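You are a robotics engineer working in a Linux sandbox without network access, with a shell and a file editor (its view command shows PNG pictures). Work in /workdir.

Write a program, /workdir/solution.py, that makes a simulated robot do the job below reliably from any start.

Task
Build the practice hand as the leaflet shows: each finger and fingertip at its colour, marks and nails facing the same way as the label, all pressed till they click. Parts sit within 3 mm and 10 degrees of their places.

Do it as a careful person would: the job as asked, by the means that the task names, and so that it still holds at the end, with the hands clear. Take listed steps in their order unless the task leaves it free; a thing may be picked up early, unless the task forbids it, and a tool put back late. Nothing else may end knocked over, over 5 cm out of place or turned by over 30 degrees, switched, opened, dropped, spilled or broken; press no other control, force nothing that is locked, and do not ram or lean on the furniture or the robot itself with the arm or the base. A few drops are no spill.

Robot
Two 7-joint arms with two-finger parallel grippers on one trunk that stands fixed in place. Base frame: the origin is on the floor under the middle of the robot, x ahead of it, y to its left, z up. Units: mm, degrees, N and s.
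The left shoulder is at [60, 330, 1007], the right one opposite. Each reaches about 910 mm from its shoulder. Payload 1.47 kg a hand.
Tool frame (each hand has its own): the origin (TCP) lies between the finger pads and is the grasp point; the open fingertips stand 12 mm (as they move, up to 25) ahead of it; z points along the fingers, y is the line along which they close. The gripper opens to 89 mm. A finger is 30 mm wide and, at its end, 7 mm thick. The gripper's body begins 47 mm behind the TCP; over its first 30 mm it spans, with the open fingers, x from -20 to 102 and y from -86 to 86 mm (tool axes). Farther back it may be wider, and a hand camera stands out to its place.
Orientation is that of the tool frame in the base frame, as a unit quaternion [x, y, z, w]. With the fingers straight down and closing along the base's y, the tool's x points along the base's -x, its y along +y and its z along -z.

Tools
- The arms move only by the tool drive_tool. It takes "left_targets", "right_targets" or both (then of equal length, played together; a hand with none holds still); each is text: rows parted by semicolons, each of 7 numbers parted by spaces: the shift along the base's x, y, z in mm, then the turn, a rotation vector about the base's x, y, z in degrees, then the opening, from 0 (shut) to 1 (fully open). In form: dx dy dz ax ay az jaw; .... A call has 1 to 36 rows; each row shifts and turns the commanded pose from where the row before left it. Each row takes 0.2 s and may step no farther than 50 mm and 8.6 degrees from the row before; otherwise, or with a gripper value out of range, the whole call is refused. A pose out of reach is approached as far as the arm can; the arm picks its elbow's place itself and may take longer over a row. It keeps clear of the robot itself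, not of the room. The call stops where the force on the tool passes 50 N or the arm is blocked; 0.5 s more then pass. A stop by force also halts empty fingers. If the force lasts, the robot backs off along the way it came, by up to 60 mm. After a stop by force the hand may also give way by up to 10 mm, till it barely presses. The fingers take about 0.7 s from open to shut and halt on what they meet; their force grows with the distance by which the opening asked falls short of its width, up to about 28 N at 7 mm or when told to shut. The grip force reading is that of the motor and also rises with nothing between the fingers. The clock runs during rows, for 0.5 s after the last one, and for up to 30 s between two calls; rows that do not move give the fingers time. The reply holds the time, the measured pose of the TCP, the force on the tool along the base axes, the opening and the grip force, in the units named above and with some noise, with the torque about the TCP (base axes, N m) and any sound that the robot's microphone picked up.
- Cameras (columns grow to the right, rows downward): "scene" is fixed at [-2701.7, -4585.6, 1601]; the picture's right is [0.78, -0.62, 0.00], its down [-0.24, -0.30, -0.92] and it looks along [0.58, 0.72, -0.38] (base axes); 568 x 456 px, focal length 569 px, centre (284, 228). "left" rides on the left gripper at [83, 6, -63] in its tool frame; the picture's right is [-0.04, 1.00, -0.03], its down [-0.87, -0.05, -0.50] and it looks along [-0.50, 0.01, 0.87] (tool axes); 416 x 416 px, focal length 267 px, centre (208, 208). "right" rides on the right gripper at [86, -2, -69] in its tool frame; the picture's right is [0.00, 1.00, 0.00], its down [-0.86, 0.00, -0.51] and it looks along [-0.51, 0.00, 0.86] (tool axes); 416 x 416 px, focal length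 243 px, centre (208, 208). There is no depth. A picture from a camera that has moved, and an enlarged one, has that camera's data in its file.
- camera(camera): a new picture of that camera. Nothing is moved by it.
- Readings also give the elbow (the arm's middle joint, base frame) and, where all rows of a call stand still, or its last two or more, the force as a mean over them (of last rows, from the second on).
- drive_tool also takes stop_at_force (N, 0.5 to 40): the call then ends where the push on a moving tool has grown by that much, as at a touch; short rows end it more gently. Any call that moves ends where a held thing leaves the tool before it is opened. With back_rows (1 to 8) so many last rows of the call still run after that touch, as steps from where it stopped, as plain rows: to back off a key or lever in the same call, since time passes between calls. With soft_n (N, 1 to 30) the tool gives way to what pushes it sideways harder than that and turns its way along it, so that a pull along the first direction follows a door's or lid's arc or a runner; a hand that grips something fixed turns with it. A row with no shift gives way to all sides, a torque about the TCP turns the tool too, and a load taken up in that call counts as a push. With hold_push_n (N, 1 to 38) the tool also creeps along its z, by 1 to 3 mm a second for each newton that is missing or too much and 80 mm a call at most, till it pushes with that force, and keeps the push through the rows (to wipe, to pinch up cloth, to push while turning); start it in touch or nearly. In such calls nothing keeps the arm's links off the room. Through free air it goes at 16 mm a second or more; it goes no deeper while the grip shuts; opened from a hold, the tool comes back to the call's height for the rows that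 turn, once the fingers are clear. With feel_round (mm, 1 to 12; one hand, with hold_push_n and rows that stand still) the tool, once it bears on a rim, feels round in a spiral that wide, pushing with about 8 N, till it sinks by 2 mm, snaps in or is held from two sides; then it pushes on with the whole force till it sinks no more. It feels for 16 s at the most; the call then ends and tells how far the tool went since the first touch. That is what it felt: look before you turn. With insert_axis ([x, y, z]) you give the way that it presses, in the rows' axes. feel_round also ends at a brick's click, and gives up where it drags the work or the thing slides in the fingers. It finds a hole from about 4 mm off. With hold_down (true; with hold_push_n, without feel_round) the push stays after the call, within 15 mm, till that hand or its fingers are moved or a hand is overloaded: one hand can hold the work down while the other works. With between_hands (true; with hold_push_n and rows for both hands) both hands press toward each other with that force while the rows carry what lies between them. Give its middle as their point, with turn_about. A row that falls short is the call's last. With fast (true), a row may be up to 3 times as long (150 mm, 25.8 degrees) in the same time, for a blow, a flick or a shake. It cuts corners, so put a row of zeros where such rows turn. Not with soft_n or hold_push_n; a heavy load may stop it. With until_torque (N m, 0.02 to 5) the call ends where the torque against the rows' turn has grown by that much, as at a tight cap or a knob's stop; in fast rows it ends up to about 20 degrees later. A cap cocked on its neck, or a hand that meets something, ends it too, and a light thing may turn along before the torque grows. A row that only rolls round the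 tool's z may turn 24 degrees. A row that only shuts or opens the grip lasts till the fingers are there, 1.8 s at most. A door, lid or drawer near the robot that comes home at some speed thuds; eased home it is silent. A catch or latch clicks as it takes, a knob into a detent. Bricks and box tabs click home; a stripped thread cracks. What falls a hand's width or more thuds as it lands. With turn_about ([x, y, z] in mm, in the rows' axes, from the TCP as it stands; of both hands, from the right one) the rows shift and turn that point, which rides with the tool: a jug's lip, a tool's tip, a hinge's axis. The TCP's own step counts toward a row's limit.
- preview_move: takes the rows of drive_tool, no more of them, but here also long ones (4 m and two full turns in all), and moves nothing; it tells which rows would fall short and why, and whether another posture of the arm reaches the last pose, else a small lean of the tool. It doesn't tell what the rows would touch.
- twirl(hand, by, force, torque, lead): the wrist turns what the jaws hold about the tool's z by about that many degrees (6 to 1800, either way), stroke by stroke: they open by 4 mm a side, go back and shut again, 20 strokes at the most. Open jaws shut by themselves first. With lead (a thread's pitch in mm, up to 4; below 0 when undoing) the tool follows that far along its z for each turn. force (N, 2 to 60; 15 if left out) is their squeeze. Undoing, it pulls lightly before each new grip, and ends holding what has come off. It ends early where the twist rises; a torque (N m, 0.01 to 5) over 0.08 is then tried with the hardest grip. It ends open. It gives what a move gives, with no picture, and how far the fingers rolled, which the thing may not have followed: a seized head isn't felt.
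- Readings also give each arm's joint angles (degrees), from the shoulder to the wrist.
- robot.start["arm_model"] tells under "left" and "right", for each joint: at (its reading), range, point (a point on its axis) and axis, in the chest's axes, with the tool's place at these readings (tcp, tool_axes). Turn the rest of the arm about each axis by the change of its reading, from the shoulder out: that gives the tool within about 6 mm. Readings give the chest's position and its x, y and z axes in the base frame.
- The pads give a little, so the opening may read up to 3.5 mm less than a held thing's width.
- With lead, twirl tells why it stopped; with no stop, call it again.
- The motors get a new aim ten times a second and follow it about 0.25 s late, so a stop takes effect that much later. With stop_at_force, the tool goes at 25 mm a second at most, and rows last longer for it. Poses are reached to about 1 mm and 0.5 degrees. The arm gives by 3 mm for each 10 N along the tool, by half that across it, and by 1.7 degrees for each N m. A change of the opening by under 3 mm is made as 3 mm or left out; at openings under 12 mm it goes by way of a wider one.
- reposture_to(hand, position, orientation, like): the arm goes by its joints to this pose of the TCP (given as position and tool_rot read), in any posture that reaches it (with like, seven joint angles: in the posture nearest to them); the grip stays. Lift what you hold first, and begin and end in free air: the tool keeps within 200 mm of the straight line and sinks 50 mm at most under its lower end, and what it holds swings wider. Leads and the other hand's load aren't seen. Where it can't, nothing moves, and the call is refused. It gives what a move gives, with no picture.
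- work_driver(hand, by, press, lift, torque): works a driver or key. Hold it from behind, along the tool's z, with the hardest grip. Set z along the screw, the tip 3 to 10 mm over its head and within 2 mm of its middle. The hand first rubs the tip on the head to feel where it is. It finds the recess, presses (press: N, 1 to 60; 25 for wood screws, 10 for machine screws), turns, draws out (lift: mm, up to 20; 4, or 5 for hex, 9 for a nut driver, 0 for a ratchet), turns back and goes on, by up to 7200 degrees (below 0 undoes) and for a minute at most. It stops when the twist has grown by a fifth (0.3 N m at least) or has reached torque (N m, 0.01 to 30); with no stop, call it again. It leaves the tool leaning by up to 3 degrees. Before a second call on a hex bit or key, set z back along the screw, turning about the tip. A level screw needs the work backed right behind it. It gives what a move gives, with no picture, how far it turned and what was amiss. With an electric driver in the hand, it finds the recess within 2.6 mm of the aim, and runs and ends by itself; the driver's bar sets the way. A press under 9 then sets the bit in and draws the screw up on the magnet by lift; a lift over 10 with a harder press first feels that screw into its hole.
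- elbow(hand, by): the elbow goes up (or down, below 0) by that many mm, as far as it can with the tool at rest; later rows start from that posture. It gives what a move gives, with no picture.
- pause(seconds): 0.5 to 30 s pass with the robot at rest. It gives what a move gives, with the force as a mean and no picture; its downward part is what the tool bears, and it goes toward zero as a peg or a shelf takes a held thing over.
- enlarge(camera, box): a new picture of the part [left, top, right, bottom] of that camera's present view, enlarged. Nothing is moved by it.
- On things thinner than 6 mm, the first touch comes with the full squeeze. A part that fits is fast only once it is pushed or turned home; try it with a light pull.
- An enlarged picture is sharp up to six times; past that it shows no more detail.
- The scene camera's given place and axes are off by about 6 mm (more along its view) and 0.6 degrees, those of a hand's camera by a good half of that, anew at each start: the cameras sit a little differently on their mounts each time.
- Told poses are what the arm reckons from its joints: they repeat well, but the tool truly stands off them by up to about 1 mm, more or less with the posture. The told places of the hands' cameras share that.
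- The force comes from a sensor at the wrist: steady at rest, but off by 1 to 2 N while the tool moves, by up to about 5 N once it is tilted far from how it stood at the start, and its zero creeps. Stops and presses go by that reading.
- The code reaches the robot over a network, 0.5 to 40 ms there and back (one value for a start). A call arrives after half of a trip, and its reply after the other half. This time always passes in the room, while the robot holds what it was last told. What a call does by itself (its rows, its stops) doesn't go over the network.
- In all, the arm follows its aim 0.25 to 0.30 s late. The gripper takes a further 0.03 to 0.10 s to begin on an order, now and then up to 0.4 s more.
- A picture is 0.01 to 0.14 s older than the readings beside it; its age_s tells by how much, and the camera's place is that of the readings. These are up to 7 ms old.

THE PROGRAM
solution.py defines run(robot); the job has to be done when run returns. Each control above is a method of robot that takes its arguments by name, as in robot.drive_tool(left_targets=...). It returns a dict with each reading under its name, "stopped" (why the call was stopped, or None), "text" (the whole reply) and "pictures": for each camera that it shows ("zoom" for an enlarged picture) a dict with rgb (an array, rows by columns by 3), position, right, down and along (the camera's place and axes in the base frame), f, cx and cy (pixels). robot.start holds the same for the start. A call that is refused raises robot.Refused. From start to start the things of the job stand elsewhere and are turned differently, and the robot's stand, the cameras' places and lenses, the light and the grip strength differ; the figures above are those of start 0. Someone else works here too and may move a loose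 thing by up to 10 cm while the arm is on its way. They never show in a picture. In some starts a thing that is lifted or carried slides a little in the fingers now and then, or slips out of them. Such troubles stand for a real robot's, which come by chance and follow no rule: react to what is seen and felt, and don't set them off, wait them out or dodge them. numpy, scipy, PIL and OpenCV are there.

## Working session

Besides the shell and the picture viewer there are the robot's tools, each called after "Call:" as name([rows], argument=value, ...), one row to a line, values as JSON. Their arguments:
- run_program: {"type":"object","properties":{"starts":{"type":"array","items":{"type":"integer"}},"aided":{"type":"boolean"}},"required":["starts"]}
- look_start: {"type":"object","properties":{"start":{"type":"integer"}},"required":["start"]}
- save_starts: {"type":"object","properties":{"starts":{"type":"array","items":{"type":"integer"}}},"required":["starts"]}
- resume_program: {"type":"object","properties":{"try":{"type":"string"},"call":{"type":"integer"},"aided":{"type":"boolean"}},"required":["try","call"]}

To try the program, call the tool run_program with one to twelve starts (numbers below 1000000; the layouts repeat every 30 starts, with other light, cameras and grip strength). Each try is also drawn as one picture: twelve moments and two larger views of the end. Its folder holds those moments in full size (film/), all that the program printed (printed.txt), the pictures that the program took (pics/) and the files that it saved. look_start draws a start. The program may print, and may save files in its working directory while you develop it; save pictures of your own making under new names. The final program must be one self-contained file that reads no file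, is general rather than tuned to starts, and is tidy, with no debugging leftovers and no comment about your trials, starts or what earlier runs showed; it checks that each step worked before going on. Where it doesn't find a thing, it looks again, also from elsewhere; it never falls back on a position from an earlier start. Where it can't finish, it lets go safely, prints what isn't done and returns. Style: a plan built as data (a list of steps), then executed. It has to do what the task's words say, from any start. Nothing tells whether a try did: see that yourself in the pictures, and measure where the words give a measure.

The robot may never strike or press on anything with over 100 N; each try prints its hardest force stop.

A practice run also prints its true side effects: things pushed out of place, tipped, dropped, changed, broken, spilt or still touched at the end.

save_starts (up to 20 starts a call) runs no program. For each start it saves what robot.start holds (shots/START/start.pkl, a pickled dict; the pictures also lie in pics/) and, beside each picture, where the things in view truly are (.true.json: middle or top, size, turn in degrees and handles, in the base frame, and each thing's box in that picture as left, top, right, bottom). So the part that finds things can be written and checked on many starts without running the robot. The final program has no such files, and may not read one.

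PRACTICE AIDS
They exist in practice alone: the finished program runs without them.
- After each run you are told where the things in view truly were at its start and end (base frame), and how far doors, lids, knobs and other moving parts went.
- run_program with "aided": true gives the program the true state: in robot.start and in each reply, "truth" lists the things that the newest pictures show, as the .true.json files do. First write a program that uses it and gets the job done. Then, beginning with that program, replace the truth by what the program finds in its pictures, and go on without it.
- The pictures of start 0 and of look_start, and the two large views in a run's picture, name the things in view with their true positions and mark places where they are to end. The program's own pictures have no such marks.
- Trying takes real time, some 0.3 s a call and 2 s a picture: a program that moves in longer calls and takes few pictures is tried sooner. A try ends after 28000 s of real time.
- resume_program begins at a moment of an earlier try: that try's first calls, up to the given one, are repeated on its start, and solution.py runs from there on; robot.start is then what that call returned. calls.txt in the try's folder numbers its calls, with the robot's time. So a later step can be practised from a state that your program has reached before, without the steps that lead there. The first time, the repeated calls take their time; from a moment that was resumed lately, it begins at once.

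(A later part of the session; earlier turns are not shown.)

```bash
cd /workdir && cat src/k_arms.py src/l_look.py
```

```text
# ---------------------------------------------------------------- driving the arms

MOST_ROWS = 36
DOWNWARD = [0, 0, -1]


class Setback(Exception):
    """Something went otherwise than planned; a new look and a new try may mend it."""


class Lost(Exception):
    """The job cannot go on."""


class Arms:
    """The robot's controls, in terms of poses."""

    def __init__(self, robot):
        self.robot, self.reading = robot, robot.start
        self.jaw = {side: self.opening(side) for side in SIDES}
        self.lens = {side: View(robot.start['pictures'][side]) for side in SIDES}
        self.mount = {side: invert(self.tool(side)) @ self.lens[side].told for side in SIDES}
        self.correction = dict.fromkeys(SIDES, np.eye(4))
        self.aim = {side: self.tool(side) for side in SIDES}
        self.clicks, self.knocks, self.pushing = 0, 0, False

    def tool(self, side):
        return pose(self.reading[f'{side}_position'], Rotation.from_quat(self.reading[f'{side}_tool_rot']).as_matrix())

    def opening(self, side):
        return self.reading[f'{side}_opening']

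    def weight(self, side):
        return -self.reading[f'{side}_wrist_force'][2]

    def commanded(self, side):
        """The pose from which the next rows count. The tool comes to rest a little off it."""
        aim, tool = self.aim[side], self.tool(side)
        return halfway(aim, tool) if max(apart(aim, tool)) < 1.3 else tool

    def drive(self, side, poses=(), still=2, **options):
        """Runs through the poses, a row each, and then stands still for some rows. Tells why it stopped, if it did."""
        poses = list(poses)
        poses += [poses[-1] if poses else self.commanded(side)] * still
        while poses:
            track = np.array([self.commanded(side)] + poses)
            turns = rotvec(track[1:, :3, :3] @ track[:-1, :3, :3].swapaxes(1, 2))
            rows = np.column_stack([np.diff(track[:, :3, 3], axis=0), turns])
            parts = np.maximum(norm(rows[:, :3]) / 49, norm(turns) / 8.5).astype(int) + 1
            if parts.max() > 3:
                return 'off its way'
            count = np.searchsorted(parts.cumsum(), MOST_ROWS, 'right')
            rows = np.repeat((rows / parts[:, None])[:count], parts[:count], 0)
            text = ';'.join(' '.join(f'{value:.3f}' for value in (*row, self.jaw[side] / FULL_OPENING)) for row in rows)
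            self.reading = self.robot.drive_tool(**{f'{side}_targets': text}, **options)
            self.aim[side], self.pushing = track[count], 'hold_push_n' in options
            self.clicks += any('heard' in line and 'snap' in line for line in self.reading['text'].splitlines())
            self.knocks += any(word in str(self.reading['stopped']) for word in ('its limit', 'blocked'))
            if self.reading['stopped'] or 'out of reach' in self.reading['text']:
                return self.reading['stopped'] or 'out of reach'
            del poses[:count]

    def bear_down(self, side, force, soft):
        """Pushes down with that force, giving way to any sideways push that is more than soft."""
        self.drive(side, still=13, hold_push_n=force, soft_n=soft, insert_axis=DOWNWARD)

    def slide(self, side, goal, step, **options):
        return self.drive(side, glide(side, self.tool(side), goal, step), **options)

    def shift(self, side, by, step, **options):
        return self.slide(side, shifted(self.tool(side), by), step, **options)

    def set_jaw(self, side, opening):
        # A push lasts beyond its call, and would throw the hand down as the pads let go.
        if self.pushing:
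            self.bear_down(side, 3, soft=2)
        self.jaw[side] = min(opening, FULL_OPENING)
        self.drive(side, still=3)
        return self.opening(side)

    def joints(self, side):
        return np.array(self.reading[f'{side}_joint angles'])

    def wound_up(self, side):
        """Whether the arm is far from its usual posture, or where it may flip into another one."""
        joints, usual = self.joints(side), posture(side, self.tool(side)).joints[0]
        return abs(usual - joints).max() > 45 or wrist_tipping(joints) or joints[3] < STRAIGHT_ELBOW

    def reposture(self, side, T, joints):
        """Takes the arm by its joints to that pose and posture. Tells whether it went."""
        with suppress(self.robot.Refused):
            self.reading = self.robot.reposture_to(hand=side, position=T[:3, 3].tolist(), like=joints.tolist(),
                                                   orientation=Rotation.from_matrix(T[:3, :3]).as_quat().tolist())
            return not self.reading['stopped']
        return False

    def aimed(self, side, target, distance, azimuth, tilt, yaw):
        """The tool's pose from which its camera has the target in the open part of its picture."""
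        sight = heading(azimuth) * np.sin(np.radians(tilt)) - UP * np.cos(np.radians(tilt))
        R = axes(sight, heading(yaw)) @ axes(self.mount[side][:3, :3] @ (0, -0.21, 1), EX).T
        return pose(target - sight * distance - R @ self.mount[side][:3, 3], R)

    def picture(self, side, points=None):
        """A view from that hand's camera, enlarged to these points if any are given."""
        lens = self.lens[side]
        lens.camera = self.tool(side) @ self.mount[side] @ self.correction[side]
        at = np.array([(0, 0), lens.size]) if points is None else np.clip(lens.project(points), 0, lens.size)
        half = int(np.clip(np.ptp(at, axis=0).max(), lens.size[0] / 6, lens.size[0]) / 2)
        middle = np.clip((at.min(0) + at.max(0)) / 2, half, lens.size - half).astype(int)
        reply = self.robot.enlarge(camera=side, box=np.append(middle - half, middle + half).tolist())
        picture = reply['pictures']['zoom']
        return View(picture, side, camera_pose(picture) @ invert(self.mount[side]), self.opening(side), self.correction[side])


# ---------------------------------------------------------------- getting about and looking

MOST_KNOCKS = 3
# The usual height of a table, to aim the first looks at. They measure the true one.
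ROUGH_TABLE = 760
PARKED = {side: pose((330, 420 * np.sign(SHOULDER[side][1]), 1120), TOOL_DOWN) for side in SIDES}
# Views over all that the arms reach: x and y looked at, distance, bearing and tilt of the look, yaw of the tool.
LOOKOUTS = {'left': [(660, 40, 440, -45, 18, 45), (620, 200, 440, -100, 12, -95),
                     (680, 330, 450, 60, 20, 0), (660, 400, 440, 0, 10, 70)],
            'right': [(660, -300, 350, 60, 18, 0), (680, -130, 350, -60, 18, 75),
                      (660, -20, 350, 45, 18, -60), (640, -220, 350, 0, 5, -30)]}


@dataclass
class Hold:
    """A part in a hand, how far it may have slid across its axis, and how often it has failed to go in."""
    side: str
    grip: Grip
    slack: float = 1
    misses: int = 0


def around(centre, radius):
    return centre + radius * unit(lattice(*[(-1, 0, 1)] * 3))


class Explorer:
    """Moves one arm at a time clear of everything, and keeps the scene up to date."""

    def __init__(self, robot):
        self.arms = Arms(robot)
        self.scene = self.hold = self.busy = self.goal = None
        self.white = {}

    def survey(self):
        """Looks over the table with both cameras, corrects their seats, and maps what is there."""
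        arms, views = self.arms, []
        for side in SIDES:
            arms.jaw[side] = FULL_OPENING
            arms.shift(side, (PARKED[side] - arms.tool(side))[2, 3] * UP, 40)
            arms.reposture(side, PARKED[side], posture(side, PARKED[side]).joints[0])
            arms.slide(side, PARKED[side], 40)
        for side in SIDES:
            own = []
            for x, y, *look in LOOKOUTS[side]:
                arms.slide(side, within_reach(side, arms.aimed(side, np.array([x, y, ROUGH_TABLE]), *look)), 40)
                own.append(arms.picture(side))
            arms.slide(side, PARKED[side], 40)
            self.white[side] = table_colour(own, ROUGH_TABLE)
            views += [classified(view, self.white[side], ROUGH_TABLE) for view in own]
        arms.correction, table = calibrate(views, ROUGH_TABLE)
        self.scene = Scene(table)
        self.scene.take_in(views)

    def load(self, side):
        """Points on what that hand holds, in the tool's frame."""
        if self.hold and self.hold.side == side:
            return place(invert(self.hold.grip.pose), self.scene.held.shape.corners[::7, 0])
        return np.zeros((1, 3))

    def bulk(self, side, opening=None):
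        """The openings between which the hand moves if it is to take on that one, and its load."""
        now = self.arms.opening(side)
        return sorted([now, now if opening is None else opening]), self.load(side)

    def past_edge(self, tools):
        """How far a held part would be, at each of these poses, beyond where the table catches it if it slips."""
        return bool(self.hold) * np.maximum(40 - self.scene.inland[cells(tools[:, :3, 3])], 0)

    def travel(self, side, goal, opening=None, room=None):
        """Takes the tool over everything to that pose, once the other arm is out of the way. The pads move only up there."""
        arms, room = self.arms, room or Room(self.scene.relief())
        if self.busy == OTHER[side]:
            self.travel(self.busy, PARKED[self.busy], room=room)
        self.busy = side
        self.goal = goal = within_reach(side, goal)
        if np.any(np.greater(apart(arms.tool(side), goal), (90, 15))):
            self.unwind(room)
        start, (openings, load) = arms.tool(side), self.bulk(side, opening)
        way, stopped = [start], None
        if norm((goal - start)[:2, 3]) > 10 or apart(start, goal)[1] > 10 or np.ptp(openings) > 3:
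            stops = [start, goal], [start, drawn_in(side, start), drawn_in(side, goal), goal]
            ways = [room.way(side, poses, openings, load) for poses in stops]
            way = max(ways, key=lambda way: min(posture(side, way).ease().min(), -3))
        over_start, over_goal = (shifted(end, (over - end)[2, 3] * UP) for end, over in ((start, way[0]), (goal, way[-1])))
        if over_start[2, 3] > start[2, 3] + 2:
            stopped = arms.slide(side, over_start, 20, still=0)
        if not stopped:
            if np.ptp(openings) > 3:
                arms.set_jaw(side, opening)
            across = [T for A, B in pairwise([way[0], *way]) for T in glide(side, A, B, 30)]
            stopped = arms.drive(side, [*across, way[-1], *glide(side, over_goal, goal, 10)])
        if arms.knocks > MOST_KNOCKS:
            raise Lost('the arm keeps meeting things that the cameras did not show')
        self.check_hold()
        if stopped or max(apart(arms.tool(side), goal)) > 12:
            raise Setback(f'the {side} arm did not get there ({stopped})')

    def unwind(self, room):
        """Where the busy arm is wound up: raises it till there is a clear way into its usual posture, and takes it there."""
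        arms, side = self.arms, self.busy
        if not arms.wound_up(side):
            return
        lack = 30 - room.spare(side, arms.tool(side)[None], *self.bulk(side))[0]
        for _ in range(4):
            if lack > 5:
                arms.shift(side, lack * UP, 15)
            way, spare = self.unwinding(room)
            if spare > 0:
                break
            lack = min(25 - spare, 60)
        legs = np.array([leg[-1] for leg in np.array_split(way, abs(way[-1] - arms.joints(side)).max() // 50 + 1)])
        for T, leg in zip(tool_poses(side, legs), legs):
            if not arms.reposture(side, T, leg):
                break

    def unwinding(self, room):
        """The joint angles along the clearest of some ways into the usual posture, and the least room to spare on it."""
        arms, side = self.arms, self.busy
        share, joints = np.linspace(0, 1, 25)[1:, None], arms.joints(side)
        raised = shifted(drawn_in(side, arms.tool(side)), lattice([0], [0], (0, 80, 160, 260)))
        ways = [joints + share * (end - joints) + np.sin(np.pi * share) * bow * np.eye(7)[1]
                for bow, end in product((0, -15, 15, -30, 30), posture(side, within_reach(side, raised)).joints)]
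        tracks = [tool_poses(side, way) for way in ways]
        spares = np.minimum([room.spare(side, tools, *self.bulk(side)) for tools in tracks], 20)
        best = np.sum(spares - [self.past_edge(tools) / 10 for tools in tracks], 1).argmax()
        return ways[best], spares[best].min()

    def check_hold(self):
        if self.hold and self.arms.opening(self.hold.side) < self.hold.grip.width - 6:
            raise Setback(f'the {self.scene.held.name} is no longer in the grip')

    def look(self, side, points):
        view = classified(self.arms.picture(side, points), self.white[side], self.scene.table)
        if self.hold:
            view.load = [replace(self.scene.held, pose=view.tool @ invert(self.hold.grip.pose))]
        return view

    def look_around(self, centre, radius, count, tilt=27):
        """Views of a place from several sides."""
        side = min(SIDES, key=lambda side: norm(centre - SHOULDER[side]) - 60 * (side == self.busy))
        if self.hold:
            side = self.hold.side
        azimuth, yaw, distance = lattice(range(0, 360, 20), range(0, 360, 20), (280, 360, 440)).T
        tools, room = self.arms.aimed(side, centre, distance[:, None], azimuth, tilt, yaw), Room(self.scene.relief())
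        eyes = point(tools, self.arms.mount[side][:3, 3])
        sights = eyes[:, None] + (centre - eyes)[:, None] * np.linspace(0, 0.6, 25)[:, None]
        clear = np.min([posture(side, tools).ease(), room.headroom(tools, FULL_OPENING, FULL_OPENING, 11) - 25,
                        room.arm_headroom(side, tools), room.clearance(tools, self.load(side), 14) - 20], 0)
        if clear.max() < -15:
            raise Setback('there is no room to look there')
        cost = 10 * np.maximum(-np.minimum(clear, room.above(sights, 14)), 0) + np.where(clear < -15, np.inf, 0)
        cost += 5 * self.past_edge(tools)
        cost, views = cost + norm(lean_and_yaw(tools)[0]) + distance / 3 + RANDOM.uniform(0, 8, len(tools)), []
        for _ in range(count):
            k = np.argmin(cost + abs(twist(side, tools) - twist(side, self.arms.tool(side))) / 5)
            self.travel(side, tools[k], None if self.hold else FULL_OPENING, room)
            views.append(self.look(side, around(centre, radius)))
            cost += 2 * np.maximum(100 - abs((azimuth - azimuth[k] + 180) % 360 - 180), 0)
        return views

    def review(self, centre):
        """Looks afresh at all that lies around a point."""
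        scene, views = self.scene, self.look_around(centre, 170, 4)
        for thing in scene.known():
            if (thing.flat or not thing.fitted) and norm((thing.middle - centre)[:2]) < (170 if thing.flat else 90):
                scene.locate(scene.whole(thing), views, thing.middle)
        for view in views:
            scene.carve(view)

    def look_for(self, thing, centre):
        spot = np.append(centre[:2], self.scene.table)
        return self.scene.locate(thing, self.look_around(spot, 110 + thing.shape.radius, 3), spot)

    def hunt(self, thing, centre):
        """Looks for a thing around a point, once more after a look at its neighbours, and then all over the table."""
        scene, centre = self.scene, np.append(centre[:2], self.scene.table)
        spots = zone_grid(150, scene.table).reshape(-1, 3)
        spots = sorted(spots[scene.at_hand(spots)], key=lambda spot: norm(spot - centre))
        for count, spot in enumerate([centre, centre, *spots]):
            with suppress(Setback):
                if count == 1:
                    self.review(centre)
                if self.look_for(thing, spot):
                    return
        raise Lost(f'the {thing.name} is nowhere to be seen')

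    def find_parts(self):
        """Finds the big things that the survey missed, and then the small parts from close by."""
        scene = self.scene
        rack = scene.things['rack']
        for thing in rack, scene.things['stand'], scene.things['palm']:
            if thing.pose is None:
                self.hunt(thing, np.append(ZONE.mean(0), scene.table))
        views = [view for x in (-105, 105) for view in self.look_around(point(rack.pose, (x, 0, 0)), 155, 3)]
        parts = [thing for thing in scene.things.values() if thing.round]
        for part in parts + parts:
            scene.find(part, views)
        scene.confirm(rack, views)
        for part in parts:
            if part.pose is None:
                with suppress(Lost):
                    self.hunt(part, rack.middle)
        scene.trace_brushes()
```

Call:
run_program(starts=[172,178,202,140,141,143,144,145,146,147,149,208], aided=true)

```text
start 172: the program ran to its end; ended at 1444 s after 610 calls; force stops 1, the hardest at 50 N; side effects: none; picture: runs/058_start172/film.png
truly, at the start (base frame, mm): practice hand stand middle [679.0, -3.0, 792.0], turned 144.0 degrees; plastic palm middle [729.0, 217.0, 791.0], turned 60.0 degrees; plastic thumb middle [659.0, -216.0, 783.0], turned -16.0 degrees; plastic index finger middle [779.0, -203.0, 777.0], turned 125.0 degrees; plastic long finger middle [684.0, -345.0, 816.0], turned -97.0 degrees; plastic ring finger middle [703.0, -196.0, 813.0], turned 85.0 degrees; plastic little finger middle [696.0, -246.0, 806.0], turned 173.0 degrees; red fingertip middle [576.0, -254.0, 783.0], turned -179.0 degrees; yellow fingertip middle [633.0, -383.0, 777.0], turned -100.0 degrees; teal fingertip middle [581.0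, -170.0, 783.0], turned -118.0 degrees; purple fingertip middle [591.0, -136.0, 783.0], turned -5.0 degrees; pink fingertip middle [617.0, -236.0, 792.0], turned -97.0 degrees; pink parts board middle [657.0, -241.0, 778.0], turned -97.0 degrees
truly, at the end (base frame, mm): practice hand stand middle [646.0, -23.0, 792.0], turned 148.0 degrees; plastic palm middle [659.0, -31.0, 849.0], turned 148.0 degrees; plastic thumb middle [702.0, -58.0, 876.0], turned 148.0 degrees; plastic index finger middle [675.0, -41.0, 928.0], turned 146.0 degrees; plastic long finger middle [655.0, -29.0, 933.0], turned 148.0 degrees; plastic ring finger middle [636.0, -16.0, 930.0], turned 148.0 degrees; plastic little finger middle [616.0, -4.0, 923.0], turned 148.0 degrees; red fingertip middle [702.0, -58.0, 912.0], turned 149.0 degrees; yellow fingertip middle [675.0, -41.0, 972.0], turned 147.0 degrees; teal fingertip middle [656.0, -28.0, 981.0], turned 148.0 degrees; purple fingertip middle [636.0, -16.0, 976.0], turned 148.0 degrees; pink fingertip middle [617.0, -4.0, 962.0], turned 148.0 degrees
truly, parts that move: acetone pump slides from 0 (shut) to 8 (open) mm: -0 at the start, -0 to -0 on the way, -0 at the end
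yellow tip: there was no room to take it
All steps are done.
real 1942s cpu 222s 293MB

start 178: the program ran to its end; ended at 1830 s after 765 calls; force stops 0; side effects: none; picture: runs/058_start178/film.png
truly, at the start (base frame, mm): practice hand stand middle [666.0, -2.0, 790.0], turned -43.0 degrees; plastic palm middle [719.0, 117.0, 829.0], turned -14.0 degrees; plastic thumb middle [597.0, -231.0, 775.0], turned 143.0 degrees; plastic index finger middle [803.0, -142.0, 781.0], turned 48.0 degrees; plastic long finger middle [726.0, -353.0, 814.0], turned -8.0 degrees; plastic little finger middle [710.0, -249.0, 781.0], turned -29.0 degrees; red fingertip middle [694.0, -300.0, 781.0], turned -119.0 degrees; yellow fingertip middle [637.0, -196.0, 781.0], turned 157.0 degrees; teal fingertip middle [641.0, -116.0, 781.0], turned 104.0 degrees; purple fingertip middle [663.0, -322.0, 781.0], turned 18.0 degrees; pink fingertip middle [670.0, -231.0, 781.0], turned -151.0 degrees
truly, at the end (base frame, mm): practice hand stand middle [653.0, -34.0, 790.0], turned -40.0 degrees; plastic palm middle [641.0, -24.0, 847.0], turned -40.0 degrees; plastic thumb middle [601.0, 9.0, 875.0], turned -40.0 degrees; plastic index finger middle [626.0, -12.0, 927.0], turned -41.0 degrees; plastic long finger middle [644.0, -27.0, 931.0], turned -38.0 degrees; plastic ring finger middle [662.0, -41.0, 929.0], turned -39.0 degrees; plastic little finger middle [680.0, -56.0, 921.0], turned -39.0 degrees; red fingertip middle [601.0, 9.0, 911.0], turned -40.0 degrees; yellow fingertip middle [626.0, -12.0, 971.0], turned -40.0 degrees; teal fingertip middle [644.0, -27.0, 980.0], turned -40.0 degrees; purple fingertip middle [661.0, -42.0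, 975.0], turned -40.0 degrees; pink fingertip middle [680.0, -57.0, 960.0], turned -38.0 degrees
truly, parts that move: acetone pump slides from 0 (shut) to 8 (open) mm: -0 at the start, -0 to -0 on the way, -0 at the end
teal tip: its place is taken
pink tip: it would not go in
purple tip: it has shifted in the grip
All steps are done.
real 2381s cpu 315s 302MB

start 202: the program ran to its end; ended at 1539 s after 679 calls; force stops 0; side effects: none; picture: runs/058_start202/film.png
truly, at the start (base frame, mm): practice hand stand middle [679.0, -3.0, 792.0], turned 144.0 degrees; plastic palm middle [729.0, 217.0, 791.0], turned 60.0 degrees; plastic thumb middle [659.0, -216.0, 783.0], turned -16.0 degrees; plastic index finger middle [779.0, -203.0, 777.0], turned 125.0 degrees; plastic long finger middle [684.0, -345.0, 816.0], turned -97.0 degrees; plastic ring finger middle [703.0, -196.0, 813.0], turned 85.0 degrees; plastic little finger middle [696.0, -246.0, 806.0], turned 173.0 degrees; red fingertip middle [576.0, -254.0, 783.0], turned -179.0 degrees; yellow fingertip middle [633.0, -383.0, 777.0], turned -100.0 degrees; teal fingertip middle [581.0, -170.0, 783.0], turned -118.0 degrees; purple fingertip middle [591.0, -136.0, 783.0], turned -5.0 degrees; pink fingertip middle [617.0, -236.0, 792.0], turned -97.0 degrees; pink parts board middle [657.0, -241.0, 778.0], turned -97.0 degrees
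truly, at the end (base frame, mm): practice hand stand middle [641.0, -17.0, 792.0], turned 152.0 degrees; plastic palm middle [655.0, -24.0, 849.0], turned 151.0 degrees; plastic thumb middle [700.0, -49.0, 876.0], turned 154.0 degrees; plastic index finger middle [672.0, -33.0, 928.0], turned 151.0 degrees; plastic long finger middle [651.0, -22.0, 933.0], turned 151.0 degrees; plastic ring finger middle [631.0, -11.0, 930.0], turned 151.0 degrees; plastic little finger middle [611.0, 0.0, 923.0], turned 150.0 degrees; red fingertip middle [700.0, -49.0, 912.0], turned 151.0 degrees; yellow fingertip middle [672.0, -33.0, 972.0], turned 151.0 degrees; teal fingertip middle [652.0, -22.0, 981.0], turned 151.0 degrees; purple fingertip middle [631.0, -11.0, 976.0], turned 152.0 degrees; pink fingertip middle [612.0, 0.0, 961.0], turned 150.0 degrees
truly, parts that move: acetone pump slides from 0 (shut) to 8 (open) mm: -0 at the start, -0 to -0 on the way, -0 at the end
palm: the palm is no longer in the grip
yellow finger: the yellow finger is no longer in the grip
red finger: the red finger is no longer in the grip
purple finger: the purple finger is no longer in the grip
yellow tip: there was no room to take it
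All steps are done.
real 2055s cpu 248s 291MB

start 140: the program ran to its end; ended at 1216 s after 526 calls; force stops 0; side effects: none; picture: runs/058_start140/film.png
truly, at the start (base frame, mm): practice hand stand middle [599.0, 315.0, 783.0], turned 15.0 degrees; plastic palm middle [481.0, 566.0, 782.0], turned 39.0 degrees; plastic thumb middle [709.0, 57.0, 769.0], turned -68.0 degrees; plastic index finger middle [686.0, 169.0, 772.0], turned 69.0 degrees; plastic long finger middle [627.0, -2.0, 807.0], turned -80.0 degrees; plastic ring finger middle [623.0, 148.0, 804.0], turned -95.0 degrees; plastic little finger middle [624.0, 98.0, 797.0], turned 87.0 degrees; red fingertip middle [577.0, 144.0, 774.0], turned -64.0 degrees; yellow fingertip middle [590.0, -78.0, 768.0], turned -75.0 degrees; teal fingertip middle [584.0, 221.0, 774.0], turned 99.0 degrees; purple fingertip middle [586.0, 47.0, 774.0], turned 153.0 degrees; pink fingertip middle [572.0, 110.0, 774.0], turned -91.0 degrees; grey parts board middle [514.0, 505.0, 769.0], turned -99.0 degrees; pink parts board middle [584.0, 97.0, 769.0], turned -89.0 degrees; practice nail middle [716.0, 469.0, 771.0], turned -114.0 degrees; practice nail middle [682.0, 564.0, 771.0], turned -22.0 degrees
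truly, at the end (base frame, mm): practice hand stand middle [598.0, 314.0, 783.0], turned 14.0 degrees; plastic palm middle [583.0, 311.0, 840.0], turned 14.0 degrees; plastic thumb middle [533.0, 299.0, 868.0], turned 14.0 degrees; plastic index finger middle [565.0, 306.0, 920.0], turned 14.0 degrees; plastic long finger middle [587.0, 312.0, 924.0], turned 17.0 degrees; plastic ring finger middle [609.0, 317.0, 922.0], turned 14.0 degrees; plastic little finger middle [632.0, 322.0, 914.0], turned 13.0 degrees; red fingertip middle [533.0, 298.0, 904.0], turned 14.0 degrees; yellow fingertip middle [565.0, 306.0, 964.0], turned 14.0 degrees; teal fingertip middle [587.0, 311.0, 973.0], turned 15.0 degrees; purple fingertip middle [610.0, 317.0, 968.0], turned 14.0 degrees; pink fingertip middle [632.0, 322.0, 953.0], turned 13.0 degrees; grey parts board middle [514.0, 505.0, 769.0], turned -99.0 degrees
truly, parts that move: acetone pump slides from 0 (shut) to 8 (open) mm: -0 at the start, -0 to -0 on the way, -0 at the end
palm: there was no room to take it
All steps are done.
real 1786s cpu 220s 292MB

start 141: the program ran to its end; ended at 1399 s after 608 calls; force stops 0; side effects: none; picture: runs/058_start141/film.png
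truly, at the start (base frame, mm): practice hand stand middle [612.0, 41.0, 784.0], turned -82.0 degrees; plastic palm middle [609.0, 248.0, 781.0], turned 64.0 degrees; plastic thumb middle [606.0, -123.0, 775.0], turned -73.0 degrees; plastic index finger middle [690.0, -100.0, 803.0], turned 92.0 degrees; plastic long finger middle [670.0, -300.0, 807.0], turned -93.0 degrees; plastic ring finger middle [665.0, -155.0, 804.0], turned 91.0 degrees; plastic little finger middle [764.0, -248.0, 769.0], turned -32.0 degrees; red fingertip middle [655.0, -82.0, 775.0], turned -172.0 degrees; yellow fingertip middle [612.0, -363.0, 769.0], turned -45.0 degrees; teal fingertip middle [656.0, -246.0, 775.0], turned 110.0 degrees; purple fingertip middle [575.0, -169.0, 775.0], turned 176.0 degrees; pink fingertip middle [630.0, -155.0, 775.0], turned -153.0 degrees; pink parts board middle [653.0, -201.0, 770.0], turned -88.0 degrees; grey parts board middle [723.0, 235.0, 770.0], turned -131.0 degrees; gel brush middle [773.0, -110.0, 765.0], turned -90.0 degrees
truly, at the end (base frame, mm): practice hand stand middle [613.0, 40.0, 784.0], turned -83.0 degrees; plastic palm middle [611.0, 56.0, 841.0], turned -83.0 degrees; plastic thumb middle [605.0, 107.0, 869.0], turned -83.0 degrees; plastic index finger middle [609.0, 74.0, 921.0], turned -83.0 degrees; plastic long finger middle [612.0, 51.0, 925.0], turned -85.0 degrees; plastic ring finger middle [614.0, 29.0, 923.0], turned -83.0 degrees; plastic little finger middle [617.0, 6.0, 915.0], turned -82.0 degrees; red fingertip middle [605.0, 107.0, 905.0], turned -84.0 degrees; yellow fingertip middle [609.0, 74.0, 965.0], turned -82.0 degrees; teal fingertip middle [611.0, 51.0, 975.0], turned -84.0 degrees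; purple fingertip middle [614.0, 28.0, 969.0], turned -83.0 degrees; pink fingertip middle [617.0, 6.0, 954.0], turned -84.0 degrees
All steps are done.
real 1916s cpu 243s 296MB

start 143: the program ran to its end; ended at 2066 s after 885 calls; force stops 0; side effects: none; picture: runs/058_start143/film.png
truly, at the start (base frame, mm): practice hand stand middle [709.0, 214.0, 791.0], turned 160.0 degrees; plastic palm middle [579.0, 471.0, 790.0], turned 155.0 degrees; plastic thumb middle [669.0, -77.0, 782.0], turned -47.0 degrees; plastic index finger middle [760.0, 59.0, 782.0], turned 176.0 degrees; plastic long finger middle [694.0, -126.0, 815.0], turned -99.0 degrees; plastic ring finger middle [719.0, 22.0, 812.0], turned -99.0 degrees; plastic little finger middle [676.0, 6.0, 782.0], turned 136.0 degrees; red fingertip middle [644.0, 16.0, 791.0], turned 85.0 degrees; yellow fingertip middle [574.0, -141.0, 782.0], turned -68.0 degrees; teal fingertip middle [590.0, 120.0, 776.0], turned 67.0 degrees; purple fingertip middle [608.0, 6.0, 782.0], turned 110.0 degrees; pink fingertip middle [633.0, -30.0, 782.0], turned 140.0 degrees; grey parts board middle [618.0, 432.0, 777.0], turned -59.0 degrees
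truly, at the end (base frame, mm): practice hand stand middle [671.0, 215.0, 791.0], turned 169.0 degrees; plastic palm middle [687.0, 212.0, 848.0], turned 169.0 degrees; plastic thumb middle [737.0, 203.0, 875.0], turned 170.0 degrees; plastic index finger middle [705.0, 209.0, 927.0], turned 169.0 degrees; plastic long finger middle [683.0, 213.0, 932.0], turned 169.0 degrees; plastic ring finger middle [660.0, 218.0, 929.0], turned 168.0 degrees; plastic little finger middle [637.0, 222.0, 922.0], turned 167.0 degrees; red fingertip middle [737.0, 203.0, 912.0], turned 169.0 degrees; yellow fingertip middle [705.0, 209.0, 971.0], turned 169.0 degrees; teal fingertip middle [683.0, 214.0, 981.0], turned 168.0 degrees; purple fingertip middle [660.0, 218.0, 975.0], turned 169.0 degrees; pink fingertip middle [637.0, 222.0, 960.0], turned 168.0 degrees
yellow finger: there was no room to take it
teal tip: there was no room to take it
yellow tip: it has shifted in the grip
red tip: the red tip is no longer in the grip
purple tip: the purple tip is no longer in the grip
All steps are done.
real 2571s cpu 334s 348MB

start 144: the program ran to its end; ended at 1297 s after 537 calls; force stops 0; side effects: none; picture: runs/058_start144/film.png
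truly, at the start (base frame, mm): practice hand stand middle [615.0, 125.0, 781.0], turned -99.0 degrees; plastic palm middle [568.0, 365.0, 780.0], turned 107.0 degrees; plastic thumb middle [757.0, -1.0, 767.0], turned -171.0 degrees; plastic index finger middle [673.0, -30.0, 800.0], turned -83.0 degrees; plastic long finger middle [697.0, -228.0, 805.0], turned -83.0 degrees; plastic ring finger middle [679.0, -79.0, 802.0], turned -87.0 degrees; plastic little finger middle [661.0, -139.0, 772.0], turned -3.0 degrees; red fingertip middle [634.0, -86.0, 772.0], turned -67.0 degrees; yellow fingertip middle [621.0, -146.0, 772.0], turned -39.0 degrees; teal fingertip middle [590.0, -12.0, 781.0], turned 87.0 degrees; purple fingertip middle [611.0, -189.0, 781.0], turned -83.0 degrees; pink fingertip middle [633.0, -255.0, 772.0], turned 61.0 degrees; grey parts board middle [547.0, 321.0, 767.0], turned -90.0 degrees; pink parts board middle [645.0, -134.0, 767.0], turned -83.0 degrees; gel brush middle [765.0, 65.0, 762.0], turned -83.0 degrees
truly, at the end (base frame, mm): practice hand stand middle [615.0, 125.0, 781.0], turned -98.0 degrees; plastic palm middle [617.0, 141.0, 838.0], turned -98.0 degrees; plastic thumb middle [624.0, 191.0, 865.0], turned -99.0 degrees; plastic index finger middle [619.0, 159.0, 917.0], turned -98.0 degrees; plastic long finger middle [616.0, 136.0, 922.0], turned -99.0 degrees; plastic ring finger middle [613.0, 114.0, 919.0], turned -98.0 degrees; plastic little finger middle [610.0, 91.0, 912.0], turned -99.0 degrees; red fingertip middle [623.0, 191.0, 902.0], turned -100.0 degrees; yellow fingertip middle [619.0, 159.0, 962.0], turned -98.0 degrees; teal fingertip middle [616.0, 136.0, 971.0], turned -98.0 degrees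; purple fingertip middle [613.0, 114.0, 966.0], turned -100.0 degrees; pink fingertip middle [610.0, 91.0, 951.0], turned -98.0 degrees; practice hand leaflet middle [503.0, 683.0, 890.0], turned -77.0 degrees; grey parts board middle [547.0, 321.0, 767.0], turned -90.0 degrees
truly, parts that move: pink curing lamp thirty second button slides from 0 (shut) to 3 (open) mm: -0 at the start, -0 to -0 on the way, -0 at the end; acetone pump slides from 0 (shut) to 8 (open) mm: -0 at the start, -0 to -0 on the way, -0 at the end
palm: it has shifted in the grip
pink finger: there was no room to take it
All steps are done.
real 1796s cpu 235s 347MB

start 145: the program ran to its end; ended at 946 s after 409 calls; force stops 0; side effects: ph little on the floor; picture: runs/058_start145/film.png
truly, at the start (base frame, mm): practice hand stand middle [639.0, -20.0, 775.0], turned 177.0 degrees; plastic palm middle [660.0, 175.0, 814.0], turned -164.0 degrees; plastic thumb middle [612.0, -333.0, 767.0], turned 123.0 degrees; plastic index finger middle [645.0, -158.0, 767.0], turned -30.0 degrees; plastic long finger middle [646.0, -366.0, 799.0], turned -97.0 degrees; plastic ring finger middle [665.0, -217.0, 797.0], turned -97.0 degrees; plastic little finger middle [623.0, -256.0, 767.0], turned 179.0 degrees; red fingertip middle [527.0, -189.0, 759.0], turned 123.0 degrees; yellow fingertip middle [541.0, -335.0, 766.0], turned 8.0 degrees; teal fingertip middle [564.0, -164.0, 766.0], turned -53.0 degrees; purple fingertip middle [494.0, -257.0, 760.0], turned -41.0 degrees; pink fingertip middle [545.0, -233.0, 766.0], turned 174.0 degrees; pink parts board middle [619.0, -261.0, 762.0], turned -97.0 degrees; grey parts board middle [624.0, 207.0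, 761.0], turned -101.0 degrees
truly, at the end (base frame, mm): practice hand stand middle [602.0, -34.0, 775.0], turned -179.0 degrees; plastic palm middle [618.0, -33.0, 832.0], turned -179.0 degrees; plastic thumb middle [669.0, -32.0, 860.0], turned -179.0 degrees; plastic index finger middle [636.0, -33.0, 912.0], turned -178.0 degrees; plastic long finger middle [613.0, -33.0, 916.0], turned -179.0 degrees; plastic ring finger middle [665.0, -217.0, 797.0], turned -97.0 degrees; plastic little finger middle [1283.0, 120.0, 1.0], turned -152.0 degrees; red fingertip middle [527.0, -189.0, 759.0], turned 123.0 degrees; yellow fingertip middle [541.0, -335.0, 766.0], turned 8.0 degrees; teal fingertip middle [565.0, -164.0, 766.0], turned -53.0 degrees; purple fingertip middle [482.0, -223.0, 760.0], turned -41.0 degrees; pink fingertip middle [545.0, -233.0, 766.0], turned 174.0 degrees
truly, parts that move: acetone pump slides from 0 (shut) to 8 (open) mm: -0 at the start, -0 to -0 on the way, -0 at the end
pink finger: the pink finger is no longer in the grip
Stopped: the pink finger is nowhere to be seen. Not done: fit part pink finger, fit part purple finger, fit part teal tip, fit part yellow tip, fit part red tip, fit part pink tip, fit part purple tip, put stand back, inspect
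real 1352s cpu 174s 283MB

start 146: the program ran to its end; ended at 1261 s after 565 calls; force stops 0; side effects: none; picture: runs/058_start146/film.png
truly, at the start (base frame, mm): practice hand stand middle [593.0, 259.0, 780.0], turned 53.0 degrees; plastic palm middle [491.0, 510.0, 780.0], turned 79.0 degrees; plastic thumb middle [667.0, -103.0, 766.0], turned -72.0 degrees; plastic index finger middle [629.0, 151.0, 800.0], turned -73.0 degrees; plastic long finger middle [692.0, -39.0, 804.0], turned -72.0 degrees; plastic ring finger middle [645.0, 103.0, 802.0], turned 101.0 degrees; plastic little finger middle [748.0, 70.0, 766.0], turned 156.0 degrees; red fingertip middle [582.0, 63.0, 781.0], turned 94.0 degrees; yellow fingertip middle [627.0, 29.0, 771.0], turned 27.0 degrees; teal fingertip middle [658.0, -61.0, 771.0], turned 150.0 degrees; purple fingertip middle [577.0, 9.0, 771.0], turned 97.0 degrees; pink fingertip middle [584.0, 103.0, 771.0], turned -173.0 degrees; grey parts board middle [507.0, 444.0, 766.0], turned -84.0 degrees; pink parts board middle [622.0, 44.0, 767.0], turned -72.0 degrees
truly, at the end (base frame, mm): practice hand stand middle [593.0, 258.0, 780.0], turned 51.0 degrees; plastic palm middle [583.0, 246.0, 837.0], turned 51.0 degrees; plastic thumb middle [551.0, 206.0, 865.0], turned 52.0 degrees; plastic index finger middle [571.0, 232.0, 917.0], turned 54.0 degrees; plastic long finger middle [585.0, 250.0, 922.0], turned 53.0 degrees; plastic ring finger middle [600.0, 267.0, 919.0], turned 51.0 degrees; plastic little finger middle [614.0, 285.0, 912.0], turned 50.0 degrees; red fingertip middle [551.0, 206.0, 901.0], turned 51.0 degrees; yellow fingertip middle [571.0, 231.0, 961.0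], turned 54.0 degrees; teal fingertip middle [586.0, 249.0, 970.0], turned 53.0 degrees; purple fingertip middle [601.0, 268.0, 965.0], turned 51.0 degrees; pink fingertip middle [615.0, 285.0, 950.0], turned 51.0 degrees; grey parts board middle [507.0, 444.0, 766.0], turned -84.0 degrees
truly, parts that move: acetone pump slides from 0 (shut) to 8 (open) mm: -0 at the start, -0 to -0 on the way, -0 at the end; pink curing lamp sixty second button slides from 0 (shut) to 3 (open) mm: -0 at the start, -0 to -0 on the way, -0 at the end
red finger: it has shifted in the grip
yellow tip: it has shifted in the grip
purple tip: the grip missed it
All steps are done.
real 1850s cpu 238s 298MB

start 147: the program ran to its end; ended at 1309 s after 542 calls; force stops 0; side effects: none; picture: runs/058_start147/film.png
truly, at the start (base frame, mm): practice hand stand middle [680.0, 11.0, 786.0], turned -118.0 degrees; plastic palm middle [727.0, 150.0, 785.0], turned 180.0 degrees; plastic thumb middle [609.0, -358.0, 774.0], turned -29.0 degrees; plastic index finger middle [697.0, -110.0, 774.0], turned 82.0 degrees; plastic long finger middle [651.0, -302.0, 810.0], turned -85.0 degrees; plastic ring finger middle [637.0, -153.0, 807.0], turned -85.0 degrees; plastic little finger middle [670.0, -204.0, 777.0], turned 28.0 degrees; red fingertip middle [526.0, -228.0, 777.0], turned -105.0 degrees; yellow fingertip middle [569.0, -332.0, 786.0], turned 89.0 degrees; teal fingertip middle [608.0, -188.0, 777.0], turned 142.0 degrees; purple fingertip middle [573.0, -143.0, 777.0], turned -18.0 degrees; pink fingertip middle [520.0, -139.0, 777.0], turned -120.0 degrees; pink parts board middle [602.0, -206.0, 772.0], turned -85.0 degrees; grey parts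 board middle [696.0, 233.0, 772.0], turned -118.0 degrees
truly, at the end (base frame, mm): practice hand stand middle [647.0, 18.0, 786.0], turned -119.0 degrees; plastic palm middle [655.0, 32.0, 843.0], turned -119.0 degrees; plastic thumb middle [680.0, 77.0, 870.0], turned -119.0 degrees; plastic index finger middle [664.0, 48.0, 922.0], turned -120.0 degrees; plastic long finger middle [653.0, 28.0, 927.0], turned -117.0 degrees; plastic ring finger middle [642.0, 8.0, 924.0], turned -119.0 degrees; plastic little finger middle [630.0, -12.0, 917.0], turned -117.0 degrees; red fingertip middle [680.0, 77.0, 906.0], turned -117.0 degrees; yellow fingertip middle [664.0, 48.0, 966.0], turned -119.0 degrees; teal fingertip middle [652.0, 28.0, 975.0], turned -118.0 degrees; purple fingertip middle [641.0, 8.0, 971.0], turned -119.0 degrees; pink fingertip middle [630.0, -12.0, 956.0], turned -118.0 degrees
truly, parts that move: acetone pump slides from 0 (shut) to 8 (open) mm: -0 at the start, -0 to -0 on the way, -0 at the end
All steps are done.
real 1840s cpu 216s 292MB

start 149: the program ran to its end; ended at 1209 s after 531 calls; force stops 0; side effects: none; picture: runs/058_start149/film.png
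truly, at the start (base frame, mm): practice hand stand middle [544.0, 158.0, 782.0], turned 104.0 degrees; plastic palm middle [559.0, 412.0, 782.0], turned 39.0 degrees; plastic thumb middle [738.0, -12.0, 768.0], turned -165.0 degrees; plastic index finger middle [602.0, 26.0, 774.0], turned -17.0 degrees; plastic long finger middle [647.0, -171.0, 806.0], turned -86.0 degrees; plastic ring finger middle [637.0, -21.0, 804.0], turned -86.0 degrees; plastic little finger middle [673.0, -73.0, 774.0], turned -172.0 degrees; red fingertip middle [540.0, -99.0, 773.0], turned 33.0 degrees; yellow fingertip middle [593.0, -186.0, 773.0], turned -53.0 degrees; teal fingertip middle [511.0, 11.0, 773.0], turned -81.0 degrees; purple fingertip middle [571.0, -137.0, 773.0], turned -150.0 degrees; pink fingertip middle [581.0, -100.0, 773.0], turned -30.0 degrees; pink parts board middle [601.0, -74.0, 769.0], turned -86.0 degrees; grey parts board middle [532.0, 367.0, 768.0], turned -92.0 degrees
truly, at the end (base frame, mm): practice hand stand middle [545.0, 157.0, 782.0], turned 102.0 degrees; plastic palm middle [549.0, 141.0, 839.0], turned 102.0 degrees; plastic thumb middle [560.0, 91.0, 867.0], turned 104.0 degrees; plastic index finger middle [553.0, 123.0, 919.0], turned 103.0 degrees; plastic long finger middle [548.0, 146.0, 923.0], turned 104.0 degrees; plastic ring finger middle [543.0, 168.0, 921.0], turned 103.0 degrees; plastic little finger middle [538.0, 191.0, 913.0], turned 102.0 degrees; red fingertip middle [560.0, 91.0, 903.0], turned 102.0 degrees; yellow fingertip middle [553.0, 123.0, 963.0], turned 102.0 degrees; teal fingertip middle [548.0, 146.0, 972.0], turned 103.0 degrees; purple fingertip middle [543.0, 169.0, 967.0], turned 103.0 degrees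; pink fingertip middle [538.0, 190.0, 952.0], turned 102.0 degrees; grey parts board middle [532.0, 367.0, 768.0], turned -93.0 degrees; practice hand leaflet middle [463.0, 708.0, 892.0], turned -83.0 degrees
All steps are done.
real 1764s cpu 213s 293MB

start 208: the program ran to its end; ended at 1027 s after 384 calls; force stops 0; side effects: none; picture: runs/058_start208/film.png
truly, at the start (base frame, mm): practice hand stand middle [666.0, -2.0, 790.0], turned -43.0 degrees; plastic palm middle [719.0, 117.0, 829.0], turned -14.0 degrees; plastic thumb middle [597.0, -231.0, 775.0], turned 143.0 degrees; plastic index finger middle [803.0, -142.0, 781.0], turned 48.0 degrees; plastic long finger middle [726.0, -353.0, 814.0], turned -8.0 degrees; plastic ring finger middle [746.0, -205.0, 811.0], turned -98.0 degrees; plastic little finger middle [710.0, -249.0, 781.0], turned -29.0 degrees; red fingertip middle [694.0, -300.0, 781.0], turned -119.0 degrees; yellow fingertip middle [637.0, -196.0, 781.0], turned 157.0 degrees; teal fingertip middle [641.0, -116.0, 781.0], turned 104.0 degrees; purple fingertip middle [663.0, -322.0, 781.0], turned 18.0 degrees; pink fingertip middle [670.0, -231.0, 781.0], turned -151.0 degrees
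truly, at the end (base frame, mm): practice hand stand middle [683.0, 1.0, 790.0], turned -33.0 degrees; plastic palm middle [670.0, 9.0, 847.0], turned -33.0 degrees; plastic thumb middle [627.0, 37.0, 875.0], turned -33.0 degrees; plastic index finger middle [654.0, 20.0, 927.0], turned -34.0 degrees; plastic ring finger middle [750.0, -208.0, 811.0], turned -98.0 degrees; plastic little finger middle [716.0, -255.0, 782.0], turned -26.0 degrees; red fingertip middle [690.0, -316.0, 781.0], turned -119.0 degrees; yellow fingertip middle [708.0, -148.0, 781.0], turned -150.0 degrees; teal fingertip middle [733.0, -94.0, 775.0], turned 140.0 degrees; purple fingertip middle [666.0, -324.0, 781.0], turned 17.0 degrees; pink fingertip middle [698.0, -246.0, 790.0], turned 55.0 degrees
truly, parts that move: acetone pump slides from 0 (shut) to 8 (open) mm: -0 at the start, -0 to -0 on the way, -0 at the end
pink finger: there was no room to take it
Stopped: the pink finger can be neither gripped nor pushed free. Not done: fit part pink finger, fit part purple finger, fit part teal tip, fit part yellow tip, fit part red tip, fit part pink tip, fit part purple tip, put stand back, inspect
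real 1604s cpu 278s 343MB
```

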